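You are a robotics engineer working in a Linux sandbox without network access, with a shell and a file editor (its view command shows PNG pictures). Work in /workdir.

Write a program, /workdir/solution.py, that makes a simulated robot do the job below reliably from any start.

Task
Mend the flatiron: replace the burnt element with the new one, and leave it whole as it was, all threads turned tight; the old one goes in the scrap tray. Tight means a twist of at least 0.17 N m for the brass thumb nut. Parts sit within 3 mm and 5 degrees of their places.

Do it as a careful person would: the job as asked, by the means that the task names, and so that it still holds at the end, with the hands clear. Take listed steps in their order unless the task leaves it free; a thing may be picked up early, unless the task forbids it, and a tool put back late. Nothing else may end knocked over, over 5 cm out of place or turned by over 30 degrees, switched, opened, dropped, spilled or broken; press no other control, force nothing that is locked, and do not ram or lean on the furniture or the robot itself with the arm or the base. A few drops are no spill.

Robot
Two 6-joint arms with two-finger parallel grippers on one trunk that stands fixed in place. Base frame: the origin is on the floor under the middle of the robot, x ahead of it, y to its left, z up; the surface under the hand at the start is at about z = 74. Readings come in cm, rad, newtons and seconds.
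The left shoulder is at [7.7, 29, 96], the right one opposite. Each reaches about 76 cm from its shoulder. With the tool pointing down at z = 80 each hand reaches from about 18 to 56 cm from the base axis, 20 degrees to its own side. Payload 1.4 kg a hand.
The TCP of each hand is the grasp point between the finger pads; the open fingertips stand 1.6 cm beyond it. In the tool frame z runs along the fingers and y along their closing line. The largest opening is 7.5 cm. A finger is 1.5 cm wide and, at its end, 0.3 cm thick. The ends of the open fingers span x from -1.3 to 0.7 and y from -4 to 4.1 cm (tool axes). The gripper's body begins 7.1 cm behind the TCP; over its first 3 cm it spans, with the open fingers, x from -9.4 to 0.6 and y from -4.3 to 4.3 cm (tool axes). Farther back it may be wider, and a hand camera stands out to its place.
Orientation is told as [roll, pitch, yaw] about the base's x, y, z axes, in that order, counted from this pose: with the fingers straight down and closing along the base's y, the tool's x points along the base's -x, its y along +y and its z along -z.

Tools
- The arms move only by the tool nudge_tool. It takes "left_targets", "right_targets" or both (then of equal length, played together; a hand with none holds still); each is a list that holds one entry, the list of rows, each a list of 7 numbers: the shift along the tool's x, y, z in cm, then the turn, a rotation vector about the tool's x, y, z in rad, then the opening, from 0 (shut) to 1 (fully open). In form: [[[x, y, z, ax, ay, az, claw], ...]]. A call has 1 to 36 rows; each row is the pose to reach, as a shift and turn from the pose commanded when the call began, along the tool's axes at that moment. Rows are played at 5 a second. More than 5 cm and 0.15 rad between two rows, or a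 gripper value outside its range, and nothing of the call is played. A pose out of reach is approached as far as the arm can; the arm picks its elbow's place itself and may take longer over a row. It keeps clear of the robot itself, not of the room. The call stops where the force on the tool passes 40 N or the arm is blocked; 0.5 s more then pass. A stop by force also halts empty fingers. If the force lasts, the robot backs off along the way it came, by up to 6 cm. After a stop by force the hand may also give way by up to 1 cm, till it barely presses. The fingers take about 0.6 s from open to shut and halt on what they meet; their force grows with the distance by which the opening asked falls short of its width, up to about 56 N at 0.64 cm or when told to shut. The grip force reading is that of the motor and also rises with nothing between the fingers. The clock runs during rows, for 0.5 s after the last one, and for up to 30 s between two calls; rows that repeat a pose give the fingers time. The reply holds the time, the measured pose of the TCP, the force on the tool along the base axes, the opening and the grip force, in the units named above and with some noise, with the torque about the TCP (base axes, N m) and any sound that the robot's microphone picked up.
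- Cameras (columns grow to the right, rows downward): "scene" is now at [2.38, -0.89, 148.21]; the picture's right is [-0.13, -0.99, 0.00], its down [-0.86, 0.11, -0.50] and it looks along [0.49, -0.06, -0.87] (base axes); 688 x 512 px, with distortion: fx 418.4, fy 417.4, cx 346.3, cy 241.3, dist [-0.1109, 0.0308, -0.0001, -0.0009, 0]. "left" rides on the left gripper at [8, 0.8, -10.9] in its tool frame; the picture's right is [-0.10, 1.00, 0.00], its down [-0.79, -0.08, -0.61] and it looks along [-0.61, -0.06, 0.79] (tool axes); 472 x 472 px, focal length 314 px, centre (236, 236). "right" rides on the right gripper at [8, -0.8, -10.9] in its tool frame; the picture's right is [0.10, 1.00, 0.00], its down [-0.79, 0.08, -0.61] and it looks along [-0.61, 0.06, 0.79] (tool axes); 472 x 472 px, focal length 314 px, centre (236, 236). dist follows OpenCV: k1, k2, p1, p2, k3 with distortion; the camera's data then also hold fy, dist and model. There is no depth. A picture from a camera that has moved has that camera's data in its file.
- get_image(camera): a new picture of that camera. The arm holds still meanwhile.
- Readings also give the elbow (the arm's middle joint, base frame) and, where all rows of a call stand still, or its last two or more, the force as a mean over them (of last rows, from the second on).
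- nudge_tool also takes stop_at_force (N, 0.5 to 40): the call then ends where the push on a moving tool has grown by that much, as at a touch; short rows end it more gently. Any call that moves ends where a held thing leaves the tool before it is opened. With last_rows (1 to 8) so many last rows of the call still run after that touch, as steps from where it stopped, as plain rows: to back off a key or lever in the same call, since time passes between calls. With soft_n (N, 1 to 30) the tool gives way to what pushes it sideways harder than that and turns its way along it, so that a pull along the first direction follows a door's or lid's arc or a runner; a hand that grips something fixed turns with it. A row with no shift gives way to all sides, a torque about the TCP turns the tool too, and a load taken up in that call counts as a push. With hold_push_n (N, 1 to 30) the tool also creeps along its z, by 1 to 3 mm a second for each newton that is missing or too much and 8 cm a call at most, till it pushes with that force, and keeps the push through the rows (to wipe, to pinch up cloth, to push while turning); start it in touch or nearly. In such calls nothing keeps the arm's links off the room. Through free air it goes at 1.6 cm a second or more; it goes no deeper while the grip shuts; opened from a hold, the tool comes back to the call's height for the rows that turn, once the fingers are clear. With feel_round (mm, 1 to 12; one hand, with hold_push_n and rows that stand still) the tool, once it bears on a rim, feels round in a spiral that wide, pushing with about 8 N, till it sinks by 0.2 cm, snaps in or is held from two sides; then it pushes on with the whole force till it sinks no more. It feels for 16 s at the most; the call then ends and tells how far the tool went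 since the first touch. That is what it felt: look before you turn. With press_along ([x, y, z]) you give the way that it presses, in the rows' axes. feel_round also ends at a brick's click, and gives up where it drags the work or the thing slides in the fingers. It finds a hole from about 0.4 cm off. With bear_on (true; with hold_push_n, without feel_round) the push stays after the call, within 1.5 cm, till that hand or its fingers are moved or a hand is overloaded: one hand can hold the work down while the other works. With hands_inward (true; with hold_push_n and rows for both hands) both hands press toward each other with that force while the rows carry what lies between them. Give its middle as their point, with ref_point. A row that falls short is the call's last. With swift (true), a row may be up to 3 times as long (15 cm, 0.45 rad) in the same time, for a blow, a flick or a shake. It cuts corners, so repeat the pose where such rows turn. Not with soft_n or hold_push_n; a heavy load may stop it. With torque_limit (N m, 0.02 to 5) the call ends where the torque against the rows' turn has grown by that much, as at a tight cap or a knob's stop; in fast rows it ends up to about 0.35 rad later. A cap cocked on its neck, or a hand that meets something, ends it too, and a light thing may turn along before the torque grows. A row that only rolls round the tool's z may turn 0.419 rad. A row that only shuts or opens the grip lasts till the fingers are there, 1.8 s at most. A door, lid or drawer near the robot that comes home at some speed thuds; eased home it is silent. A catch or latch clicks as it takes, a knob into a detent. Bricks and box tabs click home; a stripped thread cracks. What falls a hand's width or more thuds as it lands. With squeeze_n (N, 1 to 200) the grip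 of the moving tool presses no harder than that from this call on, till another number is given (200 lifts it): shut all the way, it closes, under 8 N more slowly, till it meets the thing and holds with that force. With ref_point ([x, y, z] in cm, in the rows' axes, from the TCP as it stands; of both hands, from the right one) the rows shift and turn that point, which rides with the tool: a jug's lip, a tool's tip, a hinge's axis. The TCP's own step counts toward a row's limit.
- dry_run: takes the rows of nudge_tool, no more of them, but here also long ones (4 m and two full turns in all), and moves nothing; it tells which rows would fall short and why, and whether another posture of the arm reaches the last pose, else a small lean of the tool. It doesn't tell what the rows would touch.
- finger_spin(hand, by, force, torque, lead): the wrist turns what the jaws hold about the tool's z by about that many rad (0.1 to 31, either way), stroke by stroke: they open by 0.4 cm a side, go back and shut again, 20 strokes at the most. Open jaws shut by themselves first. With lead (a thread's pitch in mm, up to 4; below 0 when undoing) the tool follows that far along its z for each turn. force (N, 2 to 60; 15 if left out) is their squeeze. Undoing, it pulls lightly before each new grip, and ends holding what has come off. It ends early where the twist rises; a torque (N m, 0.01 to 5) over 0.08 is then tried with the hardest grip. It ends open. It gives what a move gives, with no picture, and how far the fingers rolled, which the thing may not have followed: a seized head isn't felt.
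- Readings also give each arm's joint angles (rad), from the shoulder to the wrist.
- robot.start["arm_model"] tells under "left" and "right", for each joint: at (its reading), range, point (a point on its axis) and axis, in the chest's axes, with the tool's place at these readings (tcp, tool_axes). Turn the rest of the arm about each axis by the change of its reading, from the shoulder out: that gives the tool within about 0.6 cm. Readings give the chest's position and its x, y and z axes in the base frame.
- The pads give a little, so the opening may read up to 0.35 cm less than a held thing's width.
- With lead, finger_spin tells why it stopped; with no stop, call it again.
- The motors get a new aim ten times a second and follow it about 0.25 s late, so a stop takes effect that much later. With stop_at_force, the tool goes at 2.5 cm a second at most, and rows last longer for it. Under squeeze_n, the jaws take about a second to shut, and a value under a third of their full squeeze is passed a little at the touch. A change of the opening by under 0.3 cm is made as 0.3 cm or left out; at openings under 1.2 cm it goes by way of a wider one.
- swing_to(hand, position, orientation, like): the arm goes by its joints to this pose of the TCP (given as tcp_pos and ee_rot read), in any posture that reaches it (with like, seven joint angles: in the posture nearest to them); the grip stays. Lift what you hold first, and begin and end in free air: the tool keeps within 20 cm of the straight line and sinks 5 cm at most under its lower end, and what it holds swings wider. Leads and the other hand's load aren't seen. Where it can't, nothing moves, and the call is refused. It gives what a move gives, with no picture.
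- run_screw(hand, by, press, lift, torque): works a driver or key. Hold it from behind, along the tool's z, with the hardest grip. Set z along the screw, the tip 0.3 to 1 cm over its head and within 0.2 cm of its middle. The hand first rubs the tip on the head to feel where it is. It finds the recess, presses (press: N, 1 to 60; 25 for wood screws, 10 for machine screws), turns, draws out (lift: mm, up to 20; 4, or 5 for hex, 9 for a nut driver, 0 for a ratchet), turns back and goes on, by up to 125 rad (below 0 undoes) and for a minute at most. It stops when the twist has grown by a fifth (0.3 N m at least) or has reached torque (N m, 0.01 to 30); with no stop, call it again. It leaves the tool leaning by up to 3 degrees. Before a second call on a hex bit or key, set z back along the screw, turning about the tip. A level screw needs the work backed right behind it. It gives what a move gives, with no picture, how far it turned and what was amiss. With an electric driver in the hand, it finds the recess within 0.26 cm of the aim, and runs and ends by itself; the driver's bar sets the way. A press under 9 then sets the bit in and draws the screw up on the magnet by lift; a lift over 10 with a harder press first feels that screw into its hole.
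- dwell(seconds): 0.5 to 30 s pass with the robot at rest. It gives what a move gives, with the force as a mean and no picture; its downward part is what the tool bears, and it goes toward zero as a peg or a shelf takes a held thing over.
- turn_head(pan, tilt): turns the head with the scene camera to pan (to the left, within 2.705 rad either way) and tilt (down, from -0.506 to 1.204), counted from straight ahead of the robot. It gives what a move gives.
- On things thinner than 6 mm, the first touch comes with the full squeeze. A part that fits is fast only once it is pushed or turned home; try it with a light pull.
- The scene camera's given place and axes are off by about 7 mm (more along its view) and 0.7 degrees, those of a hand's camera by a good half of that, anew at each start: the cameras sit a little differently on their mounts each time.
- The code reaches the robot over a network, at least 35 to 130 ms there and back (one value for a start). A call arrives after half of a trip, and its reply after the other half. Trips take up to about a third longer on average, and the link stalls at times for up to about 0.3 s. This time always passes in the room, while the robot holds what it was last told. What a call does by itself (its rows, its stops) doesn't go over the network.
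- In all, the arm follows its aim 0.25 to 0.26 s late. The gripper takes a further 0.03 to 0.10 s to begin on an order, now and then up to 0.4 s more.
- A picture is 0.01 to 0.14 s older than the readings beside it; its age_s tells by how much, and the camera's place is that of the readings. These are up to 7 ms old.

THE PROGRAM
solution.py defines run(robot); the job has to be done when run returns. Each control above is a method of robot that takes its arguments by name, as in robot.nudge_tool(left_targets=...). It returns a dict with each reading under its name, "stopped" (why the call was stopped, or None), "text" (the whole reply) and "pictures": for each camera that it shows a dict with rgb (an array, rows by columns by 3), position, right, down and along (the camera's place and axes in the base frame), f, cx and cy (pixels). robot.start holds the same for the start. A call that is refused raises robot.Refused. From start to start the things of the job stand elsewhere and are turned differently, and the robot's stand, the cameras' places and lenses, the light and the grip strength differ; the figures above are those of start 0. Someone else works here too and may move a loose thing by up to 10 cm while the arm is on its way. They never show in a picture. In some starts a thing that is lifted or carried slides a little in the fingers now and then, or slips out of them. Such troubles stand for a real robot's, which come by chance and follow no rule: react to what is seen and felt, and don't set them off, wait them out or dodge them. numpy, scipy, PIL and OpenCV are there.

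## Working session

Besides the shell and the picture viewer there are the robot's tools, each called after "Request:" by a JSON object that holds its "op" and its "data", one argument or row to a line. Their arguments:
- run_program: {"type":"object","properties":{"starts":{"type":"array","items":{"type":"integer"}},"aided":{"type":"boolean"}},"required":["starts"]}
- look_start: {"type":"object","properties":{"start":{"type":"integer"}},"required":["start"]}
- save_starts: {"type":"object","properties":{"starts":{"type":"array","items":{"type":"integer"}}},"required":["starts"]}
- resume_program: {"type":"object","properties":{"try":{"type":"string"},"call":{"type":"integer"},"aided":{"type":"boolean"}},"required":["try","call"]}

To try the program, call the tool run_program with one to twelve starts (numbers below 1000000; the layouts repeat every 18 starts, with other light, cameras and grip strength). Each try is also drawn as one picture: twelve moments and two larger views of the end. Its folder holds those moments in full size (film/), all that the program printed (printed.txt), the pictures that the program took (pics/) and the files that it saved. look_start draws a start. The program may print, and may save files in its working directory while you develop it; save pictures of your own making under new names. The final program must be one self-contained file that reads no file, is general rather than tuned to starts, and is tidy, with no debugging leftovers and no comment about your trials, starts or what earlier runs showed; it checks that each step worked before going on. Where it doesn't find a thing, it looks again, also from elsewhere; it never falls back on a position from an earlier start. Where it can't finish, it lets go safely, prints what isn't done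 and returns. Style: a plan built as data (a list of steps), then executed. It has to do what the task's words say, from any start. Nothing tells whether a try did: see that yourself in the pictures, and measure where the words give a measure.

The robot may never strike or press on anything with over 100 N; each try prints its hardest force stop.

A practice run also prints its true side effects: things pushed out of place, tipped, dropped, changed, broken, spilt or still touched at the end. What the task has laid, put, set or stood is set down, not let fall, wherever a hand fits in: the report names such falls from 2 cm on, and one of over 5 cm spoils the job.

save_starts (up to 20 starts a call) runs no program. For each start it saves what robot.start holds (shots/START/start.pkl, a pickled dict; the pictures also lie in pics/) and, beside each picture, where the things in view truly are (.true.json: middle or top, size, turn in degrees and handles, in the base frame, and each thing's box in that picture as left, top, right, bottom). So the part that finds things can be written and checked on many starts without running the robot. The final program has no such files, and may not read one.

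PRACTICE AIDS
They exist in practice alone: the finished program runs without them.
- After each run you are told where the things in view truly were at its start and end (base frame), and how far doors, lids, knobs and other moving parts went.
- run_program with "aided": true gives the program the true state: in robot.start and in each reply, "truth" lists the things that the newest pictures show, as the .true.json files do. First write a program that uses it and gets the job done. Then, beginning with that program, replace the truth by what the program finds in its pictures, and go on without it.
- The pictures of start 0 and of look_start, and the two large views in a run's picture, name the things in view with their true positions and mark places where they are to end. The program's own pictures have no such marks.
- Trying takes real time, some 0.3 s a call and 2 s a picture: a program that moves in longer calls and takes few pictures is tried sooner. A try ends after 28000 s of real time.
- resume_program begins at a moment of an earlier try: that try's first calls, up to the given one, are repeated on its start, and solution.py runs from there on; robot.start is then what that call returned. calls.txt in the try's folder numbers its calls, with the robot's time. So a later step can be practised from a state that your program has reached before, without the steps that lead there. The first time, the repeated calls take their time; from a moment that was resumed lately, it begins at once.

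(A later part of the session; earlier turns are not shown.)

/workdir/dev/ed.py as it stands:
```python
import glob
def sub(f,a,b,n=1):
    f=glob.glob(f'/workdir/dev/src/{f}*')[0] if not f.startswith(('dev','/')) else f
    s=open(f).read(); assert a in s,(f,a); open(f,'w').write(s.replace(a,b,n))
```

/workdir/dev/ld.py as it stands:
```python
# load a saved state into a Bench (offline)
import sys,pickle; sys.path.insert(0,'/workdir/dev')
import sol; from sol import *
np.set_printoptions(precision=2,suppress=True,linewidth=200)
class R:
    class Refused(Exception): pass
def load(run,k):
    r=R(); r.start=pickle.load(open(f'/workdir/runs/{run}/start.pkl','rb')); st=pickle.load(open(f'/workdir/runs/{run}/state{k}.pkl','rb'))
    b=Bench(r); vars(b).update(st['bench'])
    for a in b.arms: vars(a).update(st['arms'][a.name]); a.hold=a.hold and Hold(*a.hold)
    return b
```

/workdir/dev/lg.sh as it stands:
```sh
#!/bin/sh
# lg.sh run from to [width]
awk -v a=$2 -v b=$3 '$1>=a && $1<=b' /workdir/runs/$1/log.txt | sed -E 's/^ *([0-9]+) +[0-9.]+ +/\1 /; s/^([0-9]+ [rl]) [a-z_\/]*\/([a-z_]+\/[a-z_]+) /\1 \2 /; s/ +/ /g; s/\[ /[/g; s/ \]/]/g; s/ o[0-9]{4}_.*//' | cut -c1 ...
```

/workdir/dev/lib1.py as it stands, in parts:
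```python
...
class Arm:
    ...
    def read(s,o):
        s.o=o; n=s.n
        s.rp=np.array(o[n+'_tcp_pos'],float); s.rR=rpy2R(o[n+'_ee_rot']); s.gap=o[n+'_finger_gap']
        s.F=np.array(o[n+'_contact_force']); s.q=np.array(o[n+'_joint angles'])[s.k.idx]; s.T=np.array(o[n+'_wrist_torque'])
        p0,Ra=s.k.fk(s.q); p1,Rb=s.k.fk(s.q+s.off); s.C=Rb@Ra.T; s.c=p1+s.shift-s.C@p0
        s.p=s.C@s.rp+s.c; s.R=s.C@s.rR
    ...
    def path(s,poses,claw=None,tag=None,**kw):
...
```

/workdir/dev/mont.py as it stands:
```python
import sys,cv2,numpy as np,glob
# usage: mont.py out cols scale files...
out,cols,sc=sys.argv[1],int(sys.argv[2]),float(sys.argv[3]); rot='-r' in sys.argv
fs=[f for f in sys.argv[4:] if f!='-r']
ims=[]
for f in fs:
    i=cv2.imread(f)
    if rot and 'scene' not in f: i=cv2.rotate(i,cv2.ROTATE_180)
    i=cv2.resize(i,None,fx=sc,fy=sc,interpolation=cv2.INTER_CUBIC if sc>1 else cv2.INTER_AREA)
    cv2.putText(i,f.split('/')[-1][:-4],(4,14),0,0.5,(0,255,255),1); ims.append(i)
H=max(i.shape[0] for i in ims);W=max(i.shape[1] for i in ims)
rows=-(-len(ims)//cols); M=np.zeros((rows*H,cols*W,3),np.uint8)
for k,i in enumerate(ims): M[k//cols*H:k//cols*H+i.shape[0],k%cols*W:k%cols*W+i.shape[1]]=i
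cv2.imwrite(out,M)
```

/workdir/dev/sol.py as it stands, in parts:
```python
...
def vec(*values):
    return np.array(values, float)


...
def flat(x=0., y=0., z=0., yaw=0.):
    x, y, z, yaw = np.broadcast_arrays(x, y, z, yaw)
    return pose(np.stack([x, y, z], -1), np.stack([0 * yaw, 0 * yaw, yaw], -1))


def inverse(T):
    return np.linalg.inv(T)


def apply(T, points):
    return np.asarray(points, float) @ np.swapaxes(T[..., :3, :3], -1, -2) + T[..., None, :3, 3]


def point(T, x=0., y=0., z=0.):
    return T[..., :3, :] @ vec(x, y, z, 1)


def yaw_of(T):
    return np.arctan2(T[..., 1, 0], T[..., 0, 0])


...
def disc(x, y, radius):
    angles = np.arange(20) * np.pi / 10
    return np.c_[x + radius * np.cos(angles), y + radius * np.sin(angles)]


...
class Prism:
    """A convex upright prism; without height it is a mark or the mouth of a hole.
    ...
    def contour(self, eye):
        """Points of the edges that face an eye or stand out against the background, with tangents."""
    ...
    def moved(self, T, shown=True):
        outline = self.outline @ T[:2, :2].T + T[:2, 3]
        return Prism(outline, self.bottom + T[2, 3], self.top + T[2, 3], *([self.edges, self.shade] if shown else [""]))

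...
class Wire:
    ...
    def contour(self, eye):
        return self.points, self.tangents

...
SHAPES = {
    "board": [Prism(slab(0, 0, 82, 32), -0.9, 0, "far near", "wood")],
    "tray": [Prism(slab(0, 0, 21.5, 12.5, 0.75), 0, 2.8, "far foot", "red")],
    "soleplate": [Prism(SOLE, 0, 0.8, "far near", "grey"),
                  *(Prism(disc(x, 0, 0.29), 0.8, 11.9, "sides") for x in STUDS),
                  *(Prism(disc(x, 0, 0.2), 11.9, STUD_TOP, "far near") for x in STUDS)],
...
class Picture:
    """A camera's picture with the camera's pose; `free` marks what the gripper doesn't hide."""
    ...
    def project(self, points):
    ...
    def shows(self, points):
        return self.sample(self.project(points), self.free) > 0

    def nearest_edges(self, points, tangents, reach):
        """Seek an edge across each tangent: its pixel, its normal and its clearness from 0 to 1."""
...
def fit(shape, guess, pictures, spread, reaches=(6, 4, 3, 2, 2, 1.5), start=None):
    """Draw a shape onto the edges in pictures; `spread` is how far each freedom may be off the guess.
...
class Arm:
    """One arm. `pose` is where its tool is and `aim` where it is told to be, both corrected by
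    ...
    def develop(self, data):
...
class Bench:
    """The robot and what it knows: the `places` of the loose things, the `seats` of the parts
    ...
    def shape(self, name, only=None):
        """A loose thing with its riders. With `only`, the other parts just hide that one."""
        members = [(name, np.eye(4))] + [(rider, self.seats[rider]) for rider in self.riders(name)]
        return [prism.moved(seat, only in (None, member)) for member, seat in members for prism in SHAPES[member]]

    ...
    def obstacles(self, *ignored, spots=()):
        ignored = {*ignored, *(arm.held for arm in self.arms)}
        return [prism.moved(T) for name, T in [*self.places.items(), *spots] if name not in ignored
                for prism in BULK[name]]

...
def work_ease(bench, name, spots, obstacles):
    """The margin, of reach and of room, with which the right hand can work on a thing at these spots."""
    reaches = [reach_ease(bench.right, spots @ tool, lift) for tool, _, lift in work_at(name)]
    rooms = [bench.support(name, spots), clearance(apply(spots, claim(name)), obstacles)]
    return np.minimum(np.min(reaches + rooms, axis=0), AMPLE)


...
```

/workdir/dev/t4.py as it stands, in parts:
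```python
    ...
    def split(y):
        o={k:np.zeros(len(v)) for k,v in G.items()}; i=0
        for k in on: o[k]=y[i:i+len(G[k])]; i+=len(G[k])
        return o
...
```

```bash
cd /workdir && cat > /tmp/a.py <<'EOF'
import sys; sys.path.insert(0,'/workdir/dev')
from ld import *
b=load('018_start1',13); a=b.right
for n,T in b.places.items(): print(n,T[:3,3],round(np.degrees(yaw_of(T))), b.spots[n][:3,3] if n in b.spots else '')
S=flat(50.3,-25.7,74.9,np.radians(-71))
print(work_ease(b,'new element',S,b.obstacles('new element')))
print(work_ease(b,'new element',b.spots['new element'],b.obstacles('new element')))
EOF
python /tmp/a.py; dev/lg.sh 018_start1 405 410 170 | grep -v " T "
```

```text
robot [0. 0. 0.] 0 
board [ 38.97 -16.13  74.9 ] -87 
soleplate [ 30.55 -20.57  74.27] -124 [ 30.66 -20.64  74.9 ]
tray [46.06 13.69 74.9 ] -86 
new element [ 51.23 -45.64  74.66] -86 [ 51.23 -45.64  74.66]
sticks [ 51.01 -46.03  74.9 ] -86 
front nut [ 45.24 -20.83  74.02] -15 [ 45.4  -20.69  74.9 ]
rear nut [ 30.64 -38.31  74.06] -13 [ 30.54 -38.21  74.9 ]
handle [ 40.18 -33.18  74.12] -117 [ 40.1  -33.04  74.9 ]
knob [30.71 10.31 74.28] 171 [30.82 10.26 74.9 ]
cover [ 33.61 -51.97  74.05] -170 [ 33.71 -51.99  74.9 ]
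plate [34.98 -2.12 74.61] -12 [35.25 -2.31 74.9 ]
0.03726640753611754
-1.0413784996350302
405 SEE soleplate False [34.86 -23.52 74.27 y-110.5 t[1.1 0.2]] d [4.3 -2.95 0.][-0.2 0.1 13.1] score [0.1 0.09 0.09] share [0.03 0.04 0.02 0.03] view [0.57 0.66 0.57 0.2
405 TROUBLE the right hand has no free way
405 RECOVER
406 r travel/swing 12 [47.35 -17.48 83.51 y-70.0 t[1.8 -6.2]] lag [-0.3 0.34 0.31][0.3 0.1 -0.1] F [-2.1, -1.1, 0.0] tw -0.02 g 3.3 40.3
407 r set_down/travel 3 [47.62 -17.51 79.55 y-70.1 t[2. -6.1]] lag [-0.03 0.32 0.37][0.4 -0.2 -0.2] F [-0.7, 0.5, -0.2] tw 0.03 g 3.3 40.2
408 GRASP new element d [-0.06 -0.03 -0.06][-0.7 1.4 -0.5] nom [-0.04 -0.04 -0.07][-0.3 0.4 -0.3] share [0.94] [50.40 -25.37 77.43 y-69.8 t[0.1 1.3]]
409 r lower/steer 4 [47.77 -17.86 77.90 y-70.2 t[2.4 -5.3]] lag [-0.02 0.3 0.72][-0.1 -0.5 0.1] F [-0.4, -0.2, 1.5] tw -0.03 g 3.3 40.0
410 r lower/steer 2 [47.83 -17.94 77.87 y-70.2 t[2.4 -5.3]] lag [0.1 0.29 1.39][-0.5 -0.9 0.3] F [-1.0, 0.6, 5.0] tw -0.04 g 3.3 39.8
410 LOWER new element [0.07 0.16 0.81 y0.2 t[-0.5 -0.2]]
```

```bash
cd /workdir && python dev/mont.py view/m.png 3 0.75 shots/5/pics/000_scene.png shots/17/pics/000_scene.png shots/14/pics/000_scene.png shots/10/pics/000_scene.png shots/7/pics/000_scene.png shots/15/pics/000_scene.png; ls runs/018_start6/film
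```

```text
00_0s.png
01_13s.png
02_69s.png
03_96s.png
04_124s.png
05_190s.png
06_245s.png
07_340s.png
08_424s.png
09_526s.png
10_728s.png
11_753s.png
```

View /workdir/view/m.png

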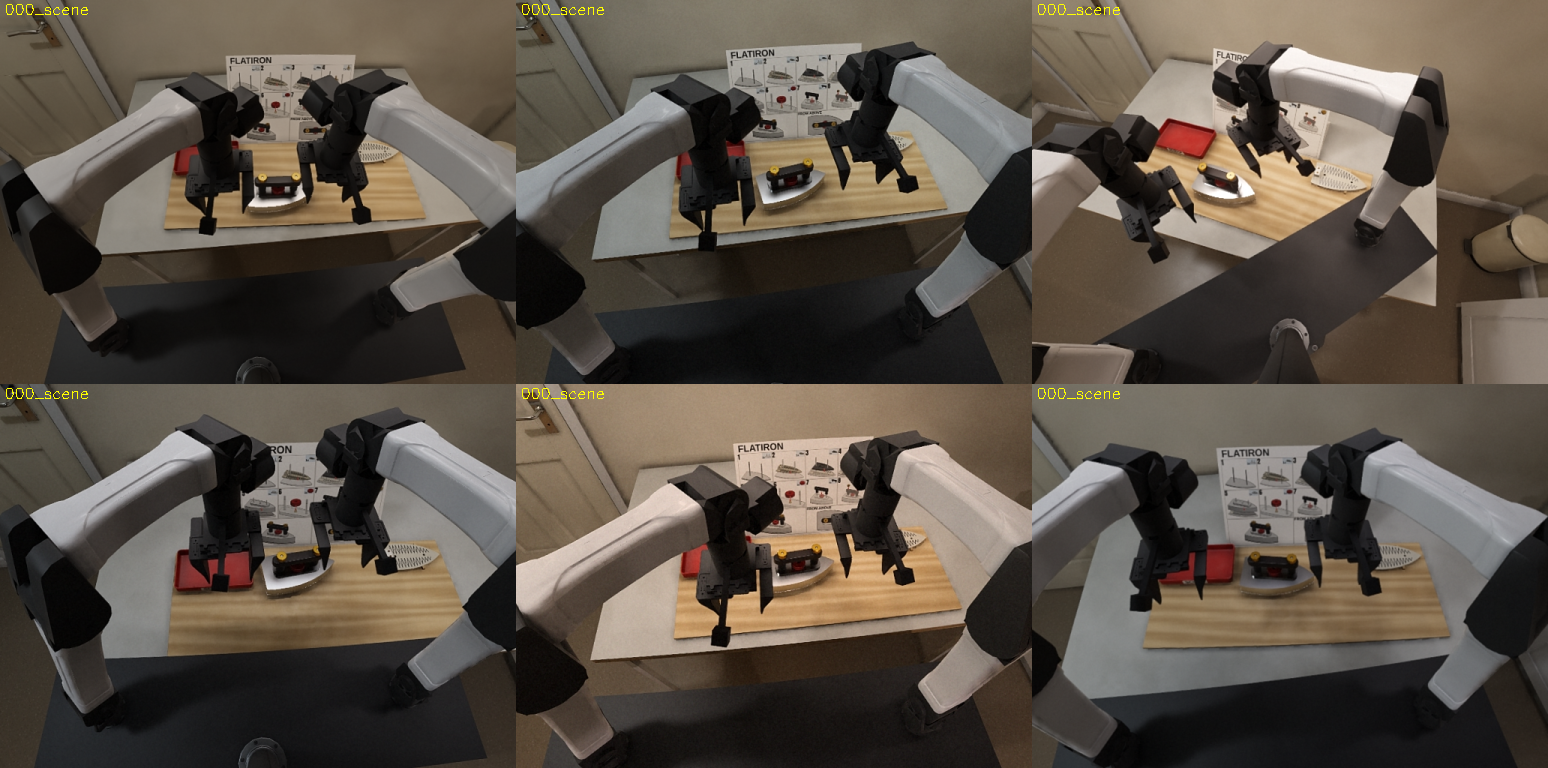

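```bash
cd /workdir && cat > dev/moved.py <<'EOF'
# when did the leaflet / board / tray move
import sys,pickle,numpy as np
def shots(run):
    f=open(f'/workdir/runs/{run}/shots.pkl','rb')
    while 1:
        try: yield pickle.load(f)
        except EOFError: return
if __name__=='__main__':
  for run in sys.argv[1:]:
    last={}
    for s in shots(run):
        for t in s['truth'] or []:
            if t['name'] in('iron leaflet','iron repair board','scrap tray'):
                c=np.array(t['centre']); l=last.get(t['name'])
                if l and np.abs(c-l[0]).max()>.15: print(run,t['name'],l[1],'->',s['n'],s['step'],l[0],c)
                last[t['name']]=(c,s['n'])
EOF
python dev/moved.py 018_start4 018_start10 018_start1 018_start5 018_start6 018_start8 018_start9; python - <<'EOF'
import json
for t in json.load(open('/workdir/shots/10/pics/000_scene.true.json'))['things']:
    if 'leaf' in t['name'] or 'board' in t['name']: print(t)
EOF
```

```text
018_start4 iron leaflet 436 -> 451 put on the new element [63.6 -5.7 87.3] [63.9 -5.8 87.3]
018_start4 iron leaflet 478 -> 488 put on the new element [63.9 -5.8 87.3] [64.1 -5.8 87.3]
018_start10 iron leaflet 400 -> 415 put on the new element [ 59.1 -18.4  87.3] [ 59.3 -18.3  87.3]
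018_start10 iron leaflet 457 -> 468 put on the new element [ 59.3 -18.3  87.3] [ 60.4 -18.3  87.3]
{'name': 'iron repair board', 'centre': [33.4, -18.4, 74.8], 'size': [82.0, 32.0, 1.7], 'yaw': -90.0, 'tilt': 0, 'foot_top_z': [74.0, 75.7], 'box': [222, 207, 620, 363]}
{'name': 'iron leaflet', 'centre': [59.1, -18.4, 87.3], 'size': [42.0, 19.3, 26.5], 'yaw': -90.0, 'tilt': 0, 'foot_top_z': [74.0, 100.5], 'box': [321, 77, 518, 220]}
```

```bash
cd /workdir && dev/lg.sh 018_start10 400 415 170 | grep -v " T "; dev/lg.sh 018_start10 457 468 170 | grep -v " T "
```

```text
400 GRASP new element d [-0. 0. -0.01][0. 0.1 0.] nom [0.16 -0.11 -0.08][-0.2 0.3 -0.5] share [0.83] [34.14 -31.09 77.31 y161.6 t[-0.4 0.1]]
401 r lower/steer 4 [41.88 -33.82 78.33 y160.7 t[-5.1 1.5]] lag [0.22 0.26 1.03][-0.2 -0.6 0.5] F [0.5, 0.3, 2.7] tw -0.01 g 3.31 40.4
402 r lower/steer 2 [41.91 -33.88 78.01 y160.6 t[-5.1 1.5]] lag [0.22 0.27 1.74][-0.3 -0.6 0.4] F [0.8, -0.6, 5.8] tw 0.05 g 3.31 39.8
403 r lower/steer 1 [41.91 -33.93 77.59 y160.6 t[-5.2 1.9]] lag [0.22 0.23 1.79][0. -0.6 0.2] F [-2.4, 1.0, 7.4] tw 0.04 g 3.31 39.9
404 r lower/steer 1 [41.91 -33.93 77.56 y160.5 t[-5.2 1.9]] lag [0.22 0.19 2.17][0.3 -0.5 0.] F [-2.8, 0.2, 7.3] tw 0.0 g 3.31 40.0
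404 LOWER new element [-0.01 0.00 0.48 y-0.2 t[-0.2 0.3]]
405 r set_down/let_go 1 [41.82 -33.93 77.82 y160.7 t[-5.4 1.9]] lag [-0.09 -0. 0.26][0. 0.2 0.1] F [-0.1, 0.0, 0.1] tw 0.05 g 3.31 40.4
406 r let_go/set_fingers 1 [41.86 -33.92 77.87 y160.6 t[-5.6 2.]] lag [-0.05 0.01 0.31][0.1 0.4 0.1] F [-0.8, 0.8, 1.7] tw 0.01 g 5.02 0.1
407 r glide/steer 3 [41.91 -33.93 79.52 y160.6 t[-5.9 2.]] lag [0. 0. -0.29][0.1 0.7 0.1] F [0.0, -1.0, -1.1] tw 0.01 g 5.02 0.1
408 r glide/steer 3 [41.69 -33.89 82.43 y160.5 t[-5.5 2.]] lag [-0.16 0.03 -0.23][0.2 0.6 -0.1] F [-1.0, -0.3, -0.5] tw 0.0 g 5.02 0.1
409 r travel/swing 8 [27.46 -41.88 100.01 y151.7 t[8.5 -4.5]] lag [0.46 0.12 0.01][0.1 0. 0.4] F [1.1, 0.7, 0.4] tw 0.0 g 5.02 0.0
412 r travel/swing 8 [41.74 -34.06 83.19 y160.8 t[-5.5 2.2]] lag [0.07 -0.12 0.27][-0. -0.2 -0.3] F [-2.1, 0.2, -0.1] tw 0.05 g 5.02 0.1
413 r reach_for/travel 1 [41.94 -34.09 82.69 y160.9 t[-5.4 2.2]] lag [0.27 -0.16 0.33][-0.1 -0.3 -0.3] F [-1.2, 0.6, 1.5] tw -0.04 g 5.02 0.1
414 r glance/snapshot 1 [41.93 -34.09 82.72 y160.8 t[-5.5 2.2]] lag [0.26 -0.15 0.36][-0. -0.2 -0.3] F [0.4, 0.6, -0.2] tw -0.01 g 5.02 0.1
415 SEE new element True [33.65 -31.18 75.79 y161.6 t[0.3 -0.3]] d [-0.16 0.06 0.12][-0.1 -0. 0.5] score [0.48 0.41 0.4] share [0.66 0.6 0.57 0.67] view [0.66 0.66 0.65 0
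457 SEE new element True [33.73 -31.19 76.13 y162.6 t[6.6 3.7]] d [-0.29 -0.11 0.94][-3.9 6.8 2.2] score [0.64 0.56 0.56] share [0.64 0.55 0.57 0.86] view [1. 1. 1. 0.82]
458 r travel/swing 12 [41.79 -33.63 84.44 y161.5 t[-11.8 -1.9]] lag [-0.09 -0.11 0.07][-0. -0.3 -0.5] F [-2.0, -1.0, -0.6] tw -0.01 g 5.05 0.0
459 r reach_for/travel 2 [41.87 -33.63 82.49 y161.6 t[-11.6 -1.9]] lag [-0.01 -0.11 0.39][0.1 -0.5 -0.4] F [0.0, 0.4, 0.4] tw 0.0 g 5.05 0.0
460 r glide/steer 1 [41.81 -33.60 81.96 y161.8 t[-12. -1.7]] lag [-0.08 -0.19 0.25][0.3 -0.5 -0.7] F [-1.3, 0.0, 0.8] tw -0.01 g 5.05 0.1
461 TEXT ['the right forearm leant on something, up to 5 N']
461 r glide/steer 3 [42.21 -33.64 80.32 y162.0 t[-11.6 -2.1]] lag [0.29 -0.28 0.79][0. -0.9 -0.6] F [2.1, -0.6, -0.2] tw -0.06 g 5.05 0.0
462 TEXT ['the right forearm leant on something, up to 11 N']
462 r glide/steer 3 [42.10 -33.57 78.06 y162.6 t[-11.4 -2.]] lag [0.51 -0.34 1.25][0.2 -1.5 -0.1] F [-1.2, -0.9, 2.1] tw 0.0 g 5.04 0.1
463 r glide/steer 1 [41.94 -33.47 77.54 y162.1 t[-11.9 -2.1]] lag [0.5 -0.28 1.05][0.1 -1.4 -0.1] F [-0.8, -0.6, 1.1] tw 0.01 g 5.05 0.1
464 TEXT ['the right forearm leant on something, up to 5 N']
464 r grip/set_fingers 1 [42.09 -33.46 77.49 y161.9 t[-11.6 -2.1]] lag [0.65 -0.27 1.][-0. -1.7 -0.3] F [0.8, -1.0, 4.1] tw 0.01 g 3.31 40.5
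465 r take/lift 1 [42.01 -33.46 77.68 y161.9 t[-11.7 -2.1]] lag [-0.08 0.01 -0.11][0. 0.1 0.] F [0.1, -0.6, -0.4] tw 0.01 g 3.31 40.3
466 r glide/steer 2 [41.98 -33.43 78.92 y161.8 t[-11.9 -2.]] lag [-0.15 0.03 -0.27][0.1 0.3 -0.1] F [1.7, 0.0, -1.4] tw -0.01 g 3.31 40.1
467 r glide/steer 2 [42.16 -33.47 80.49 y161.9 t[-11.5 -2.1]] lag [-0.08 0.03 -0.28][0.1 0.2 -0.] F [0.9, -0.3, -0.7] tw -0.01 g 3.31 40.4
468 GRASP new element d [-0.04 -0.08 0.02][0.1 0.8 -0.1] nom [0.19 -0.1 -0.1][0.1 1.2 -0.3] share [0.82] [33.83 -31.16 79.11 y162.7 t[7.3 3.5]]
```

```bash
cd /workdir && ls runs/018_start10/pics | grep scene | head -4; grep -h TEXT runs/018_start*/log.txt | cut -c1-120 | grep -v "held thing" | head -30; ls runs/018_start10/film; python - <<'EOF'
import cv2,glob,numpy as np
a=cv2.imread(sorted(glob.glob('/workdir/runs/018_start10/pics/*scene.png'))[0]); fs=sorted(glob.glob('/workdir/runs/018_start10/film/*'))
b=cv2.imread(fs[8]); print(b.shape); b=cv2.resize(b,None,fx=512/b.shape[0],fy=512/b.shape[0])
cv2.imwrite('/workdir/view/m.png',np.hstack([a,b]))
EOF
```

```text
000_scene.json
000_scene.png
006_scene.json
006_scene.png
 461  636.7    TEXT ['the right forearm leant on something, up to 5 N']
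 462  637.9    TEXT ['the right forearm leant on something, up to 11 N']
 464  640.1    TEXT ['the right forearm leant on something, up to 5 N']
 539  891.6    TEXT ['heard: thud, thud, thud, thud']
00_0s.png
01_42s.png
02_78s.png
03_102s.png
04_139s.png
05_171s.png
06_239s.png
07_298s.png
08_373s.png
09_459s.png
10_630s.png
11_721s.png
(400, 640, 3)
```

View /workdir/view/m.png

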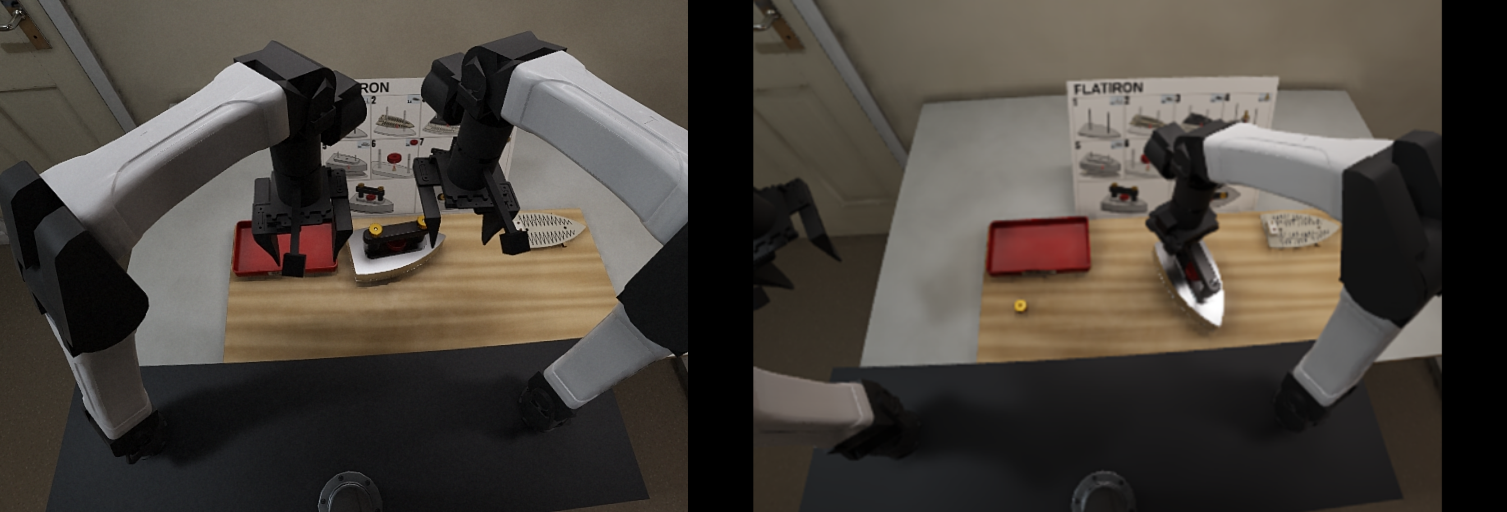

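```bash
cd /workdir && cat > /tmp/a.py <<'EOF'
import sys; sys.path.insert(0,'/workdir/dev')
from ld import *
b=load('018_start10',13); P=Picture(b.robot.start['pictures']['scene'])
for px,z in [((314,81),100.5),((526,77),100.5),((322,217),75),((512,210),75)]:
    r=least_squares(lambda p:P.project(vec(*p,z))-px,[50,-10]); print(r.x,z)
EOF
python /tmp/a.py
```

```text
[65.38  1.22] 100.5
[ 64.81 -41.73] 100.5
[50.19  1.59] 75
[ 49.12 -43.54] 75
```

```bash
cd /workdir && for s in 4 8 9 1 5 6 10; do echo == $s; dev/lg.sh 018_start$s 0 999 150 | grep -E "GRASP" | sed -E 's/\] \[[-0-9. ]+ y.*/]/' | python -c "
import sys,re,numpy as np
for l in sys.stdin:
    v=[np.array(x.split(),float) for x in re.findall(r'\[([-0-9. ]*)\]',l)]
    if len(v)<5 or np.abs(v[0]).max()>.22 or np.abs(v[1][:2]).max()>2 or v[4][0]<.76: print(l.rstrip())
"; done
```

```text
== 4
368 GRASP cover d [0.07 0.02 0.05][-0.5 -1.1 0.3] nom [-0.07 0.02 -0.01][-0.6 -1.3 -0.3] share [0.52 0.52 0.59 0.34 0.49 0.45 0.45 0.44 0.57 0.36 0.39
371 GRASP cover d [0.01 -0.03 -0.07][0.7 1.8 -0.1] nom [-0.06 -0.01 -0.08][0.1 0.4 -0.4] share [0.61 0.61 0.6 0.61 0.6 0.61 0.44 0.62 0.61 0.47 0.61 0
== 8
108 GRASP soleplate d [-0.03 0.14 0.32][-0.3 -0.3 0.6] nom [-0.04 0.16 0.12][-0.3 -0.3 0.8] share [0.84]
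273 GRASP rear nut d [0.27 0.02 -0.02][0. 6.7 -0.] nom [0.27 0.02 -0.02][0. 6.7 -0.] share [0.71 0.71 0.63 0.85]
399 GRASP burnt element d [-0.72 0.09 0.38][0.3 -0.7 1.4] nom [-0.65 0.09 0.39][0.2 -0.4 1.4] share [0.28 0.28 0.32 0.25 0.21 0.34 0.22 0.35 0.35 0.3
402 GRASP burnt element d [0.66 0. 0.6][-1.8 -8.1 -1.6] nom [0.01 0.1 0.99][-1.7 -8.5 -0.2] share [0.54 0.54 0.47 0.57 0.53 0.37 0.6 0.39 0.31 0.45 0.
418 GRASP burnt element d [-0.52 0.06 0.98][0.4 -6.6 0.6] nom [-0.51 0.16 1.97][-1.3 -15. 0.3] share [0.66 0.66 0.86]
464 GRASP new element d [0. 0. 0.][0. 0. 0.] nom [0.24 -0.06 -0.23][0.1 -0.1 -0.5] share [0.39 0.39 0.21 0.37 0.23 0.25 0.26 0.39 0.34 0.39 0.38 0.37
522 GRASP new element d [-0.1 0.06 1.21][-0.5 -9.3 0.3] nom [-0.18 0.07 1.12][-0.5 -9.4 0.4] share [0.56 0.56 0.73 0.27 0.58 0.73 0.42 0.4 0.52 0.35 0
== 9
203 GRASP front nut d [-0.33 0.01 0.4][0. 0.3 -0.] nom [-0.33 0.01 0.4][0. 0.3 -0.] share [0.63 0.63 0.42 0.71 0.71 0.55 0.62 0.6 0.28 0.26 0.7 0.63 0
210 GRASP front nut d [-0. -0.01 -0.][-0. 0.2 0.] nom [-0.33 -0.01 0.39][-0. 0.5 0.] share [0.61 0.61 0.56 0.5 0.45 0.54 0.48 0.36 0.23 0.35 0.46 0.46
292 GRASP rear nut d [0.06 -0.02 0.][0. 6.7 -0.] nom [0.06 -0.02 0.][0. 6.7 -0.] share [0.7 0.7 0.67 0.87]
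337 GRASP knob d [0.09 -0.05 0.][0. 6.8 -0.] nom [0.07 -0.05 -0.18][0.2 6.8 0.2] share [0.7 0.7 0.7 0.76]
340 GRASP knob d [-0.04 -0.01 0.02][0. -6.6 -0.] nom [0.03 -0.06 -0.16][0.2 0.2 0.2] share [0.73 0.73 0.76]
== 1
435 GRASP new element d [0.16 0.02 -0.31][0.5 0.4 0.4] nom [0.16 0.06 -0.32][0.6 0.3 0.7] share [0.92]
== 5
115 GRASP soleplate d [-0.01 0.02 0.][-0.1 -0.3 0.] nom [0.06 -0.13 -0.29][0.9 0.2 0.2] share [0.72 0.72 0.54 0.53 0.73 0.56 0.63 0.6 0.74 0.48 0.72 0
201 GRASP front nut d [0.19 0. -0.01][0. 6.7 -0.] nom [0.19 0. -0.01][0. 6.7 -0.] share [0.55 0.55 0.69 0.87]
290 GRASP rear nut d [0.13 0.01 -0.01][0.1 6.7 -0.] nom [0.13 0.01 -0.01][0.1 6.7 -0.] share [0.72 0.72 0.59 0.88]
349 GRASP knob d [-0.32 0.06 0.39][-0. -0.3 -0.] nom [-0.25 0.03 0.33][0.1 -0.2 -0.1] share [0.72 0.72 0.63 0.71 0.95]
== 6
114 GRASP soleplate d [-0.28 0.22 0.79][-1. -0.9 0.6] nom [-0.23 0.18 0.77][-0.7 -1. 0.6] share [0.85]
== 10
192 GRASP front nut d [0.07 -0.03 0.05][0. 6.7 -0.] nom [0.07 -0.03 0.05][0. 6.7 -0.] share [0.65 0.65 0.5 0.71 0.7 0.6 0.53 0.22 0.53 0.23 0.7 0.59 0
312 GRASP knob d [-0.22 -0.03 0.38][-0. -0.3 -0.] nom [-0.28 -0.03 0.34][0. -0.8 0.1] share [0.73 0.73 0.63 0.7 0.91]
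424 GRASP new element d [0.05 0.07 -0.26][5.3 4.9 2.2] nom [0.02 0.1 -0.44][5.2 4.8 2.4] share [0.85]
```

```bash
cd /workdir && cat >> dev/ld.py <<'EOF'
import glob,json
from moved import shots
def pic(run,s):
    f=glob.glob(f"/workdir/runs/{run}/pics/{s['n']+1:03d}_{s['arm']}.png") or glob.glob(f"/workdir/runs/{run}/pics/{s['n']:03d}_{s['arm']}.png")
    d=dict(rgb=cv2.imread(f[0])[...,::-1],f=s['f'],cx=236,cy=236,position=[0,0,0],right=[1,0,0],down=[0,1,0],along=[0,0,1])
    class A: mount=inverse(s['tool'])@s['eye']; gap=s['gap']; pose=s['tool']
    P=Arm.develop(A,d); P.raw=d['rgb']; return P
def crop(P,items,size=400,pad=1.25,gamma=.7,label='',dots=True):
    pts=[]
    for shape,T in items:
        p=apply(T,contour(shape,point(inverse(T)@P.eye))[0]); pts.append(P.project(p[P.shows(p)]))
    a=np.vstack(pts); c=(a.min(0)+a.max(0))/2; s=size/((a.max(0)-a.min(0)).max()*pad)
    M=np.array([[-s,0,size/2+s*c[0]],[0,-s,size/2+s*c[1]]]); im=cv2.warpAffine((255*(P.raw/255)**gamma).astype(np.uint8)[...,::-1].copy(),M,(size,size),flags=cv2.INTER_CUBIC)
    for q,col in zip(pts if dots else [],[(0,255,0),(255,0,255),(255,255,0)]):
        for u in q@M[:,:2].T+M[:,2]: cv2.circle(im,tuple((u*16).astype(int)),22,col,-1,cv2.LINE_AA,4)
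    cv2.putText(im,str(label),(3,14),0,.5,(0,255,255)); return im
def sheet(ims,cols,f='/workdir/view/m.png'):
    ims=ims+[ims[0]*0]*(-len(ims)%cols); cv2.imwrite(f,np.vstack([np.hstack(ims[i:i+cols]) for i in range(0,len(ims),cols)]))
def bench_of(s):
    b=Bench.__new__(Bench); b.places,b.carrier,b.seats=dict(s['places']),dict(s['carrier']),dict(s['seats']); return b
EOF
cat > /tmp/a.py <<'EOF'
import sys; sys.path.insert(0,'/workdir/dev')
from ld import *
ims=[]
for name in ('front nut','knob','cover'):
  for run in ('018_start5','018_start10','018_start1','018_start4'):
    s=[s for s in shots(run) if s['held']==name][0]; P=pic(run,s)
    ims.append(crop(P,[(SHAPES[name],s['tool']@s['grasp'])],label=f"{run} {s['n']}",pad=1.5 if name!='cover' else 1.05))
sheet(ims,4)
EOF
python /tmp/a.py
```

```text
Traceback (most recent call last):
  File "/tmp/a.py", line 6, in <module>
    s=[s for s in shots(run) if s['held']==name][0]; P=pic(run,s)
                                                       ~~~^^^^^^^
  File "/workdir/dev/ld.py", line 16, in pic
    d=dict(rgb=cv2.imread(f[0])[...,::-1],f=s['f'],cx=236,cy=236,position=[0,0,0],right=[1,0,0],down=[0,1,0],along=[0,0,1])
                          ~^^^
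IndexError: list index out of range
```

View /workdir/view/m.png

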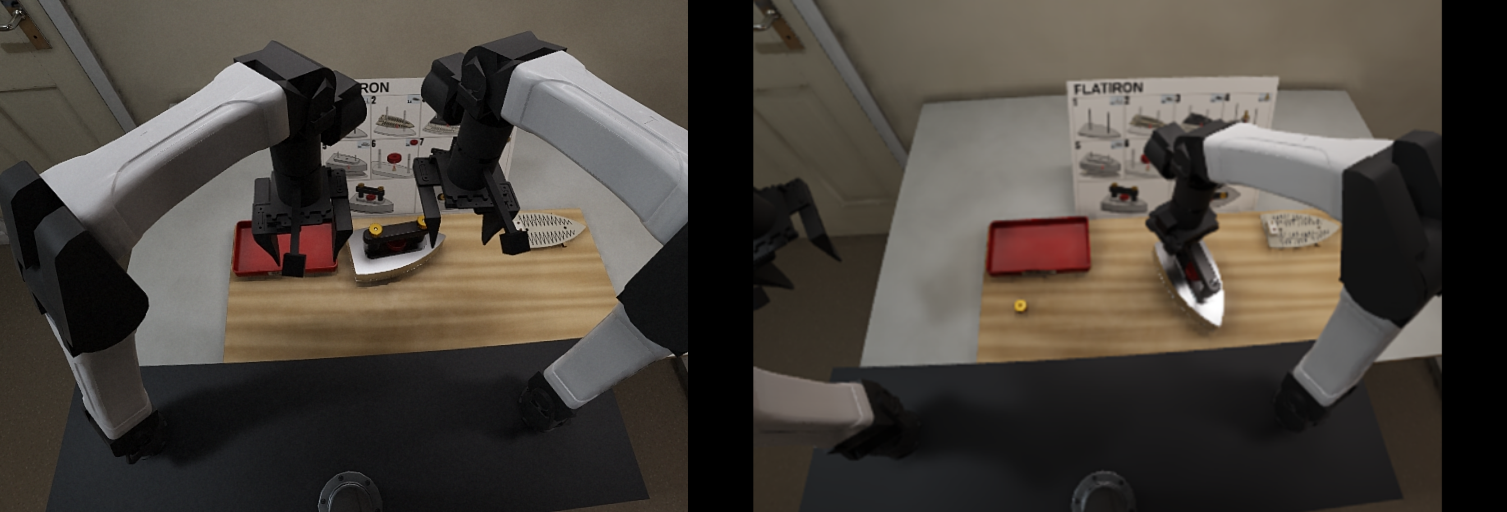

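```bash
cd /workdir && ls runs/018_start5/pics/*.png | sed 's/.*\///' | tr '\n' ' ' | cut -c1-900; echo; python - <<'EOF'
import sys; sys.path.insert(0,'/workdir/dev')
from moved import shots
print([s['n'] for s in shots('018_start5')])
EOF
ls runs/018_start5/pics/*.png | wc -l;  ls runs/018_start4/pics/*.png | wc -l
```

```text
000_left.png 000_right.png 000_scene.png 006_scene.png 007_scene.png 010_right.png 014_right.png 017_right.png 021_right.png 024_right.png 028_right.png 031_right.png 035_right.png 038_right.png 042_right.png 046_right.png 049_right.png 054_left.png 058_left.png 061_left.png 065_left.png 068_left.png 072_left.png 075_left.png 079_left.png 082_left.png 086_left.png 089_left.png 093_left.png 098_right.png 101_right.png 103_scene.png 106_right.png 109_right.png 114_right.png 117_right.png 120_right.png 131_right.png 134_right.png 148_right.png 151_right.png 155_right.png 164_right.png 169_right.png 175_right.png 180_right.png 186_right.png 192_right.png 197_right.png 203_right.png 208_right.png 214_right.png 219_right.png 229_right.png 236_right.png 252_right.png 261_right.png 266_right.png 272_right.png 277_right.png 282_right.png 288_right.png 293_right.png 299_right.png 304_right.png 309

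[9, 12, 15, 18, 21, 24, 27, 30, 33, 36, 39, 42, 46, 49, 52, 55, 58, 61, 64, 67, 70, 73, 76, 79, 83, 86, 91, 94, 97, 100, 103, 113, 115, 128, 131, 134, 142, 147, 152, 157, 162, 167, 172, 177, 182, 187, 192, 201, 208, 223, 231, 236, 241, 246, 251, 256, 261, 266, 271, 276, 281, 290, 297, 306, 317, 320, 327, 336, 346, 349, 356, 365, 378, 382, 389]
81
101
```

```bash
cd /workdir && python - <<'EOF'
import sys; sys.path.insert(0,'/workdir/dev')
from ed import sub
sub('dev/moved.py','''    while 1:
        try: yield pickle.load(f)
''','''    import glob,os
    fs=sorted([x for x in glob.glob(f'/workdir/runs/{run}/pics/*t.png') if '/000_' not in x],key=lambda x:int(os.path.basename(x).split('_')[0]))
    while 1:
        try: yield dict(pickle.load(f),file=fs.pop(0) if fs else None)
''')
s=open('dev/ld.py').read().split('\n'); s=[("    f=[s['file']]" if l.startswith('    f=glob') else l) for l in s]; open('dev/ld.py','w').write('\n'.join(s))
EOF
python /tmp/a.py
```

```text
Traceback (most recent call last):
  File "/tmp/a.py", line 6, in <module>
    s=[s for s in shots(run) if s['held']==name][0]; P=pic(run,s)
      ~~~~~~~~~~~~~~~~~~~~~~~~~~~~~~~~~~~~~~~~~~^^^
IndexError: list index out of range
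```

View /workdir/view/m.png

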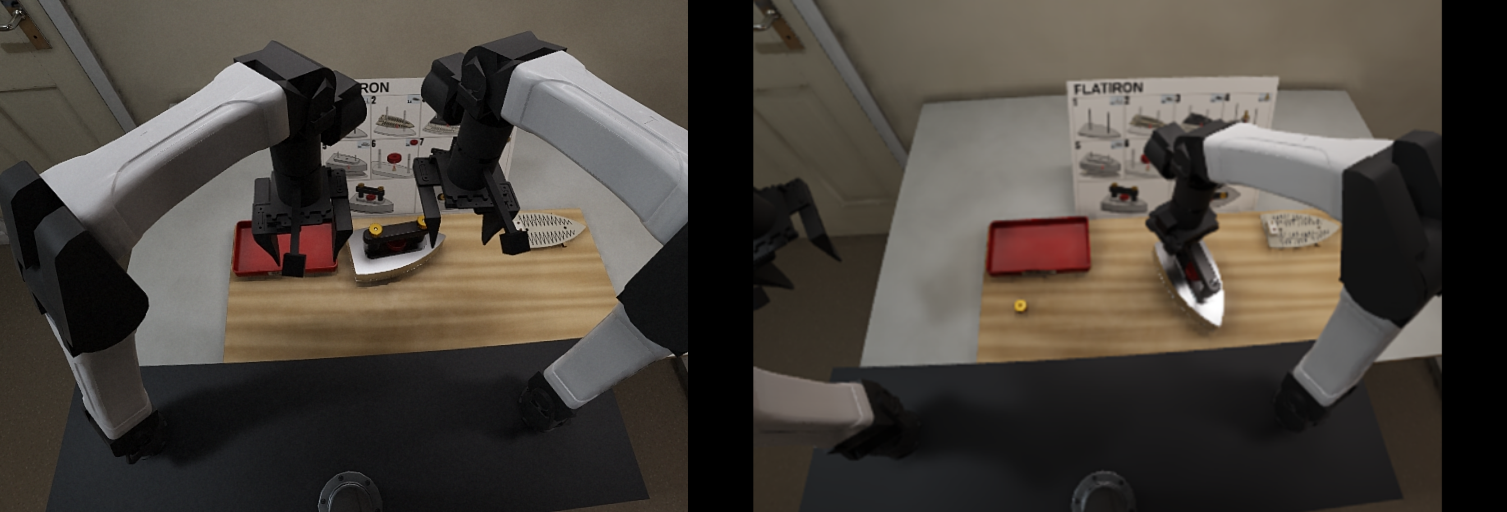

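```bash
cd /workdir && rm view/m.png; sed -i 's/018_start4/018_start8/' /tmp/a.py && python /tmp/a.py
```

```text
(no output)
```

View /workdir/view/m.png

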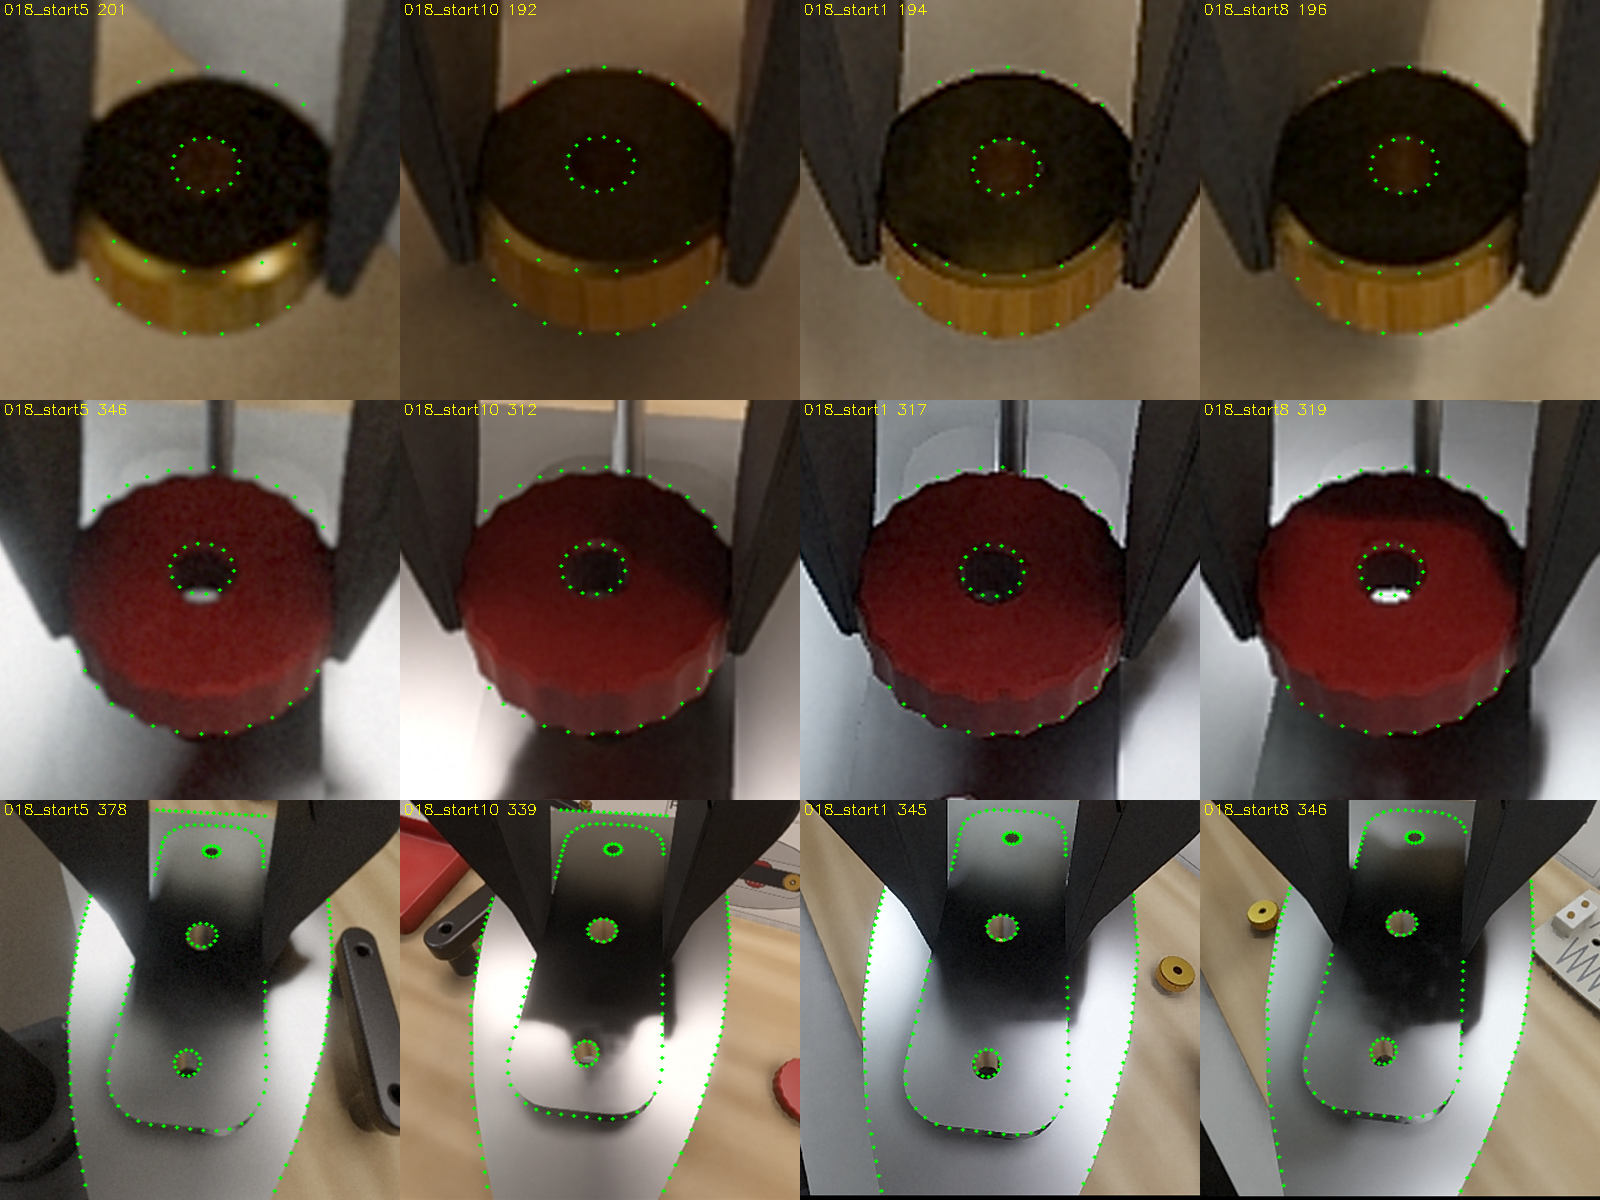

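```bash
cd /workdir && cat > /tmp/a.py <<'EOF'
import sys; sys.path.insert(0,'/workdir/dev')
from ld import *
runs=['018_start%d'%k for k in (1,4,5,6,8,9,10)]
def data(names):
    out=[]
    for run in runs:
        for name in names:
            for s in [s for s in shots(run) if s['held']==name][:1]: out.append((pic(run,s),s['tool']@s['grasp']))
    return out
def scan(make,p,D,sp):
    def f(p): return np.array([fit(make(*p),T,[P],sp,(6,3,2,2))[1] for P,T in D])
    def resid(p):
        r=[]
        for P,T in D:
            sh=make(*p); T=fit(sh,T,[P],sp,(6,3,2,2))[0]; pts,tg=contour(sh,point(inverse(T)@P.eye)); ok=P.shows(apply(T,pts))
            e,n,c=P.nearest_edges(apply(T,pts[ok]),tg[ok]@T[:3,:3].T,2.5); m=((e-P.project(apply(T,pts[ok])))*n).sum(1); r.append((c*np.exp(-m**2/1.)).mean())
        return np.mean(r)
    p=np.array(p,float); best=resid(p)
    for st in (.06,.03,.02):
        for k in range(len(p)):
            for d in (st,-st):
                while 1:
                    q=p.copy(); q[k]+=d; v=resid(q)
                    if v>best: best,p=v,q
                    else: break
    print(p,best,f(p)); print(np.array([point(inverse(P.tool)@fit(make(*p),T,[P],sp,(6,3,2,2))[0])-point(inverse(P.tool)@T) for P,T in D]).T)
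sp=[.3,.3,.01,.005,.005,1e-4]
scan(lambda r,h,b:[Prism(disc(0,0,r),1.5,1.6,'far near'),Prism(disc(0,0,h),1.6,1.6),Prism(disc(0,0,1.2),b,1.4,'foot')],[1.1,.3,.55],data(['front nut','rear nut']),sp)
scan(lambda r,h,b:[Prism(disc(0,0,r),b,1.3,'far foot'),Prism(disc(0,0,h),1.3,1.3)],[1.95,.46,0],data(['knob']),sp)
EOF
python /tmp/a.py
```

```text
[1.16 0.33 0.46] 0.8066036301040588 [0.93 0.97 0.88 0.83 0.92 0.98 0.95 0.92 0.97 0.86 0.76 0.94 0.8  0.89]
[[ 0.02 -0.09  0.01 -0.18  0.02 -0.04 -0.06 -0.12 -0.02  0.1  -0.08 -0.09 -0.05 -0.05]
 [-0.    0.   -0.    0.    0.01  0.02  0.02  0.03  0.03  0.02 -0.03 -0.02 -0.04 -0.04]
 [-0.   -0.   -0.   -0.    0.    0.   -0.   -0.   -0.    0.    0.    0.   -0.    0.  ]]
[1.97 0.46 0.18] 0.8461651694779929 [0.99 0.95 0.97 0.97 0.99 0.96]
[[ 0.11  0.12  0.22  0.1   0.1   0.08]
 [-0.02 -0.02  0.01  0.01 -0.05 -0.06]
 [-0.    0.   -0.   -0.    0.    0.  ]]
```

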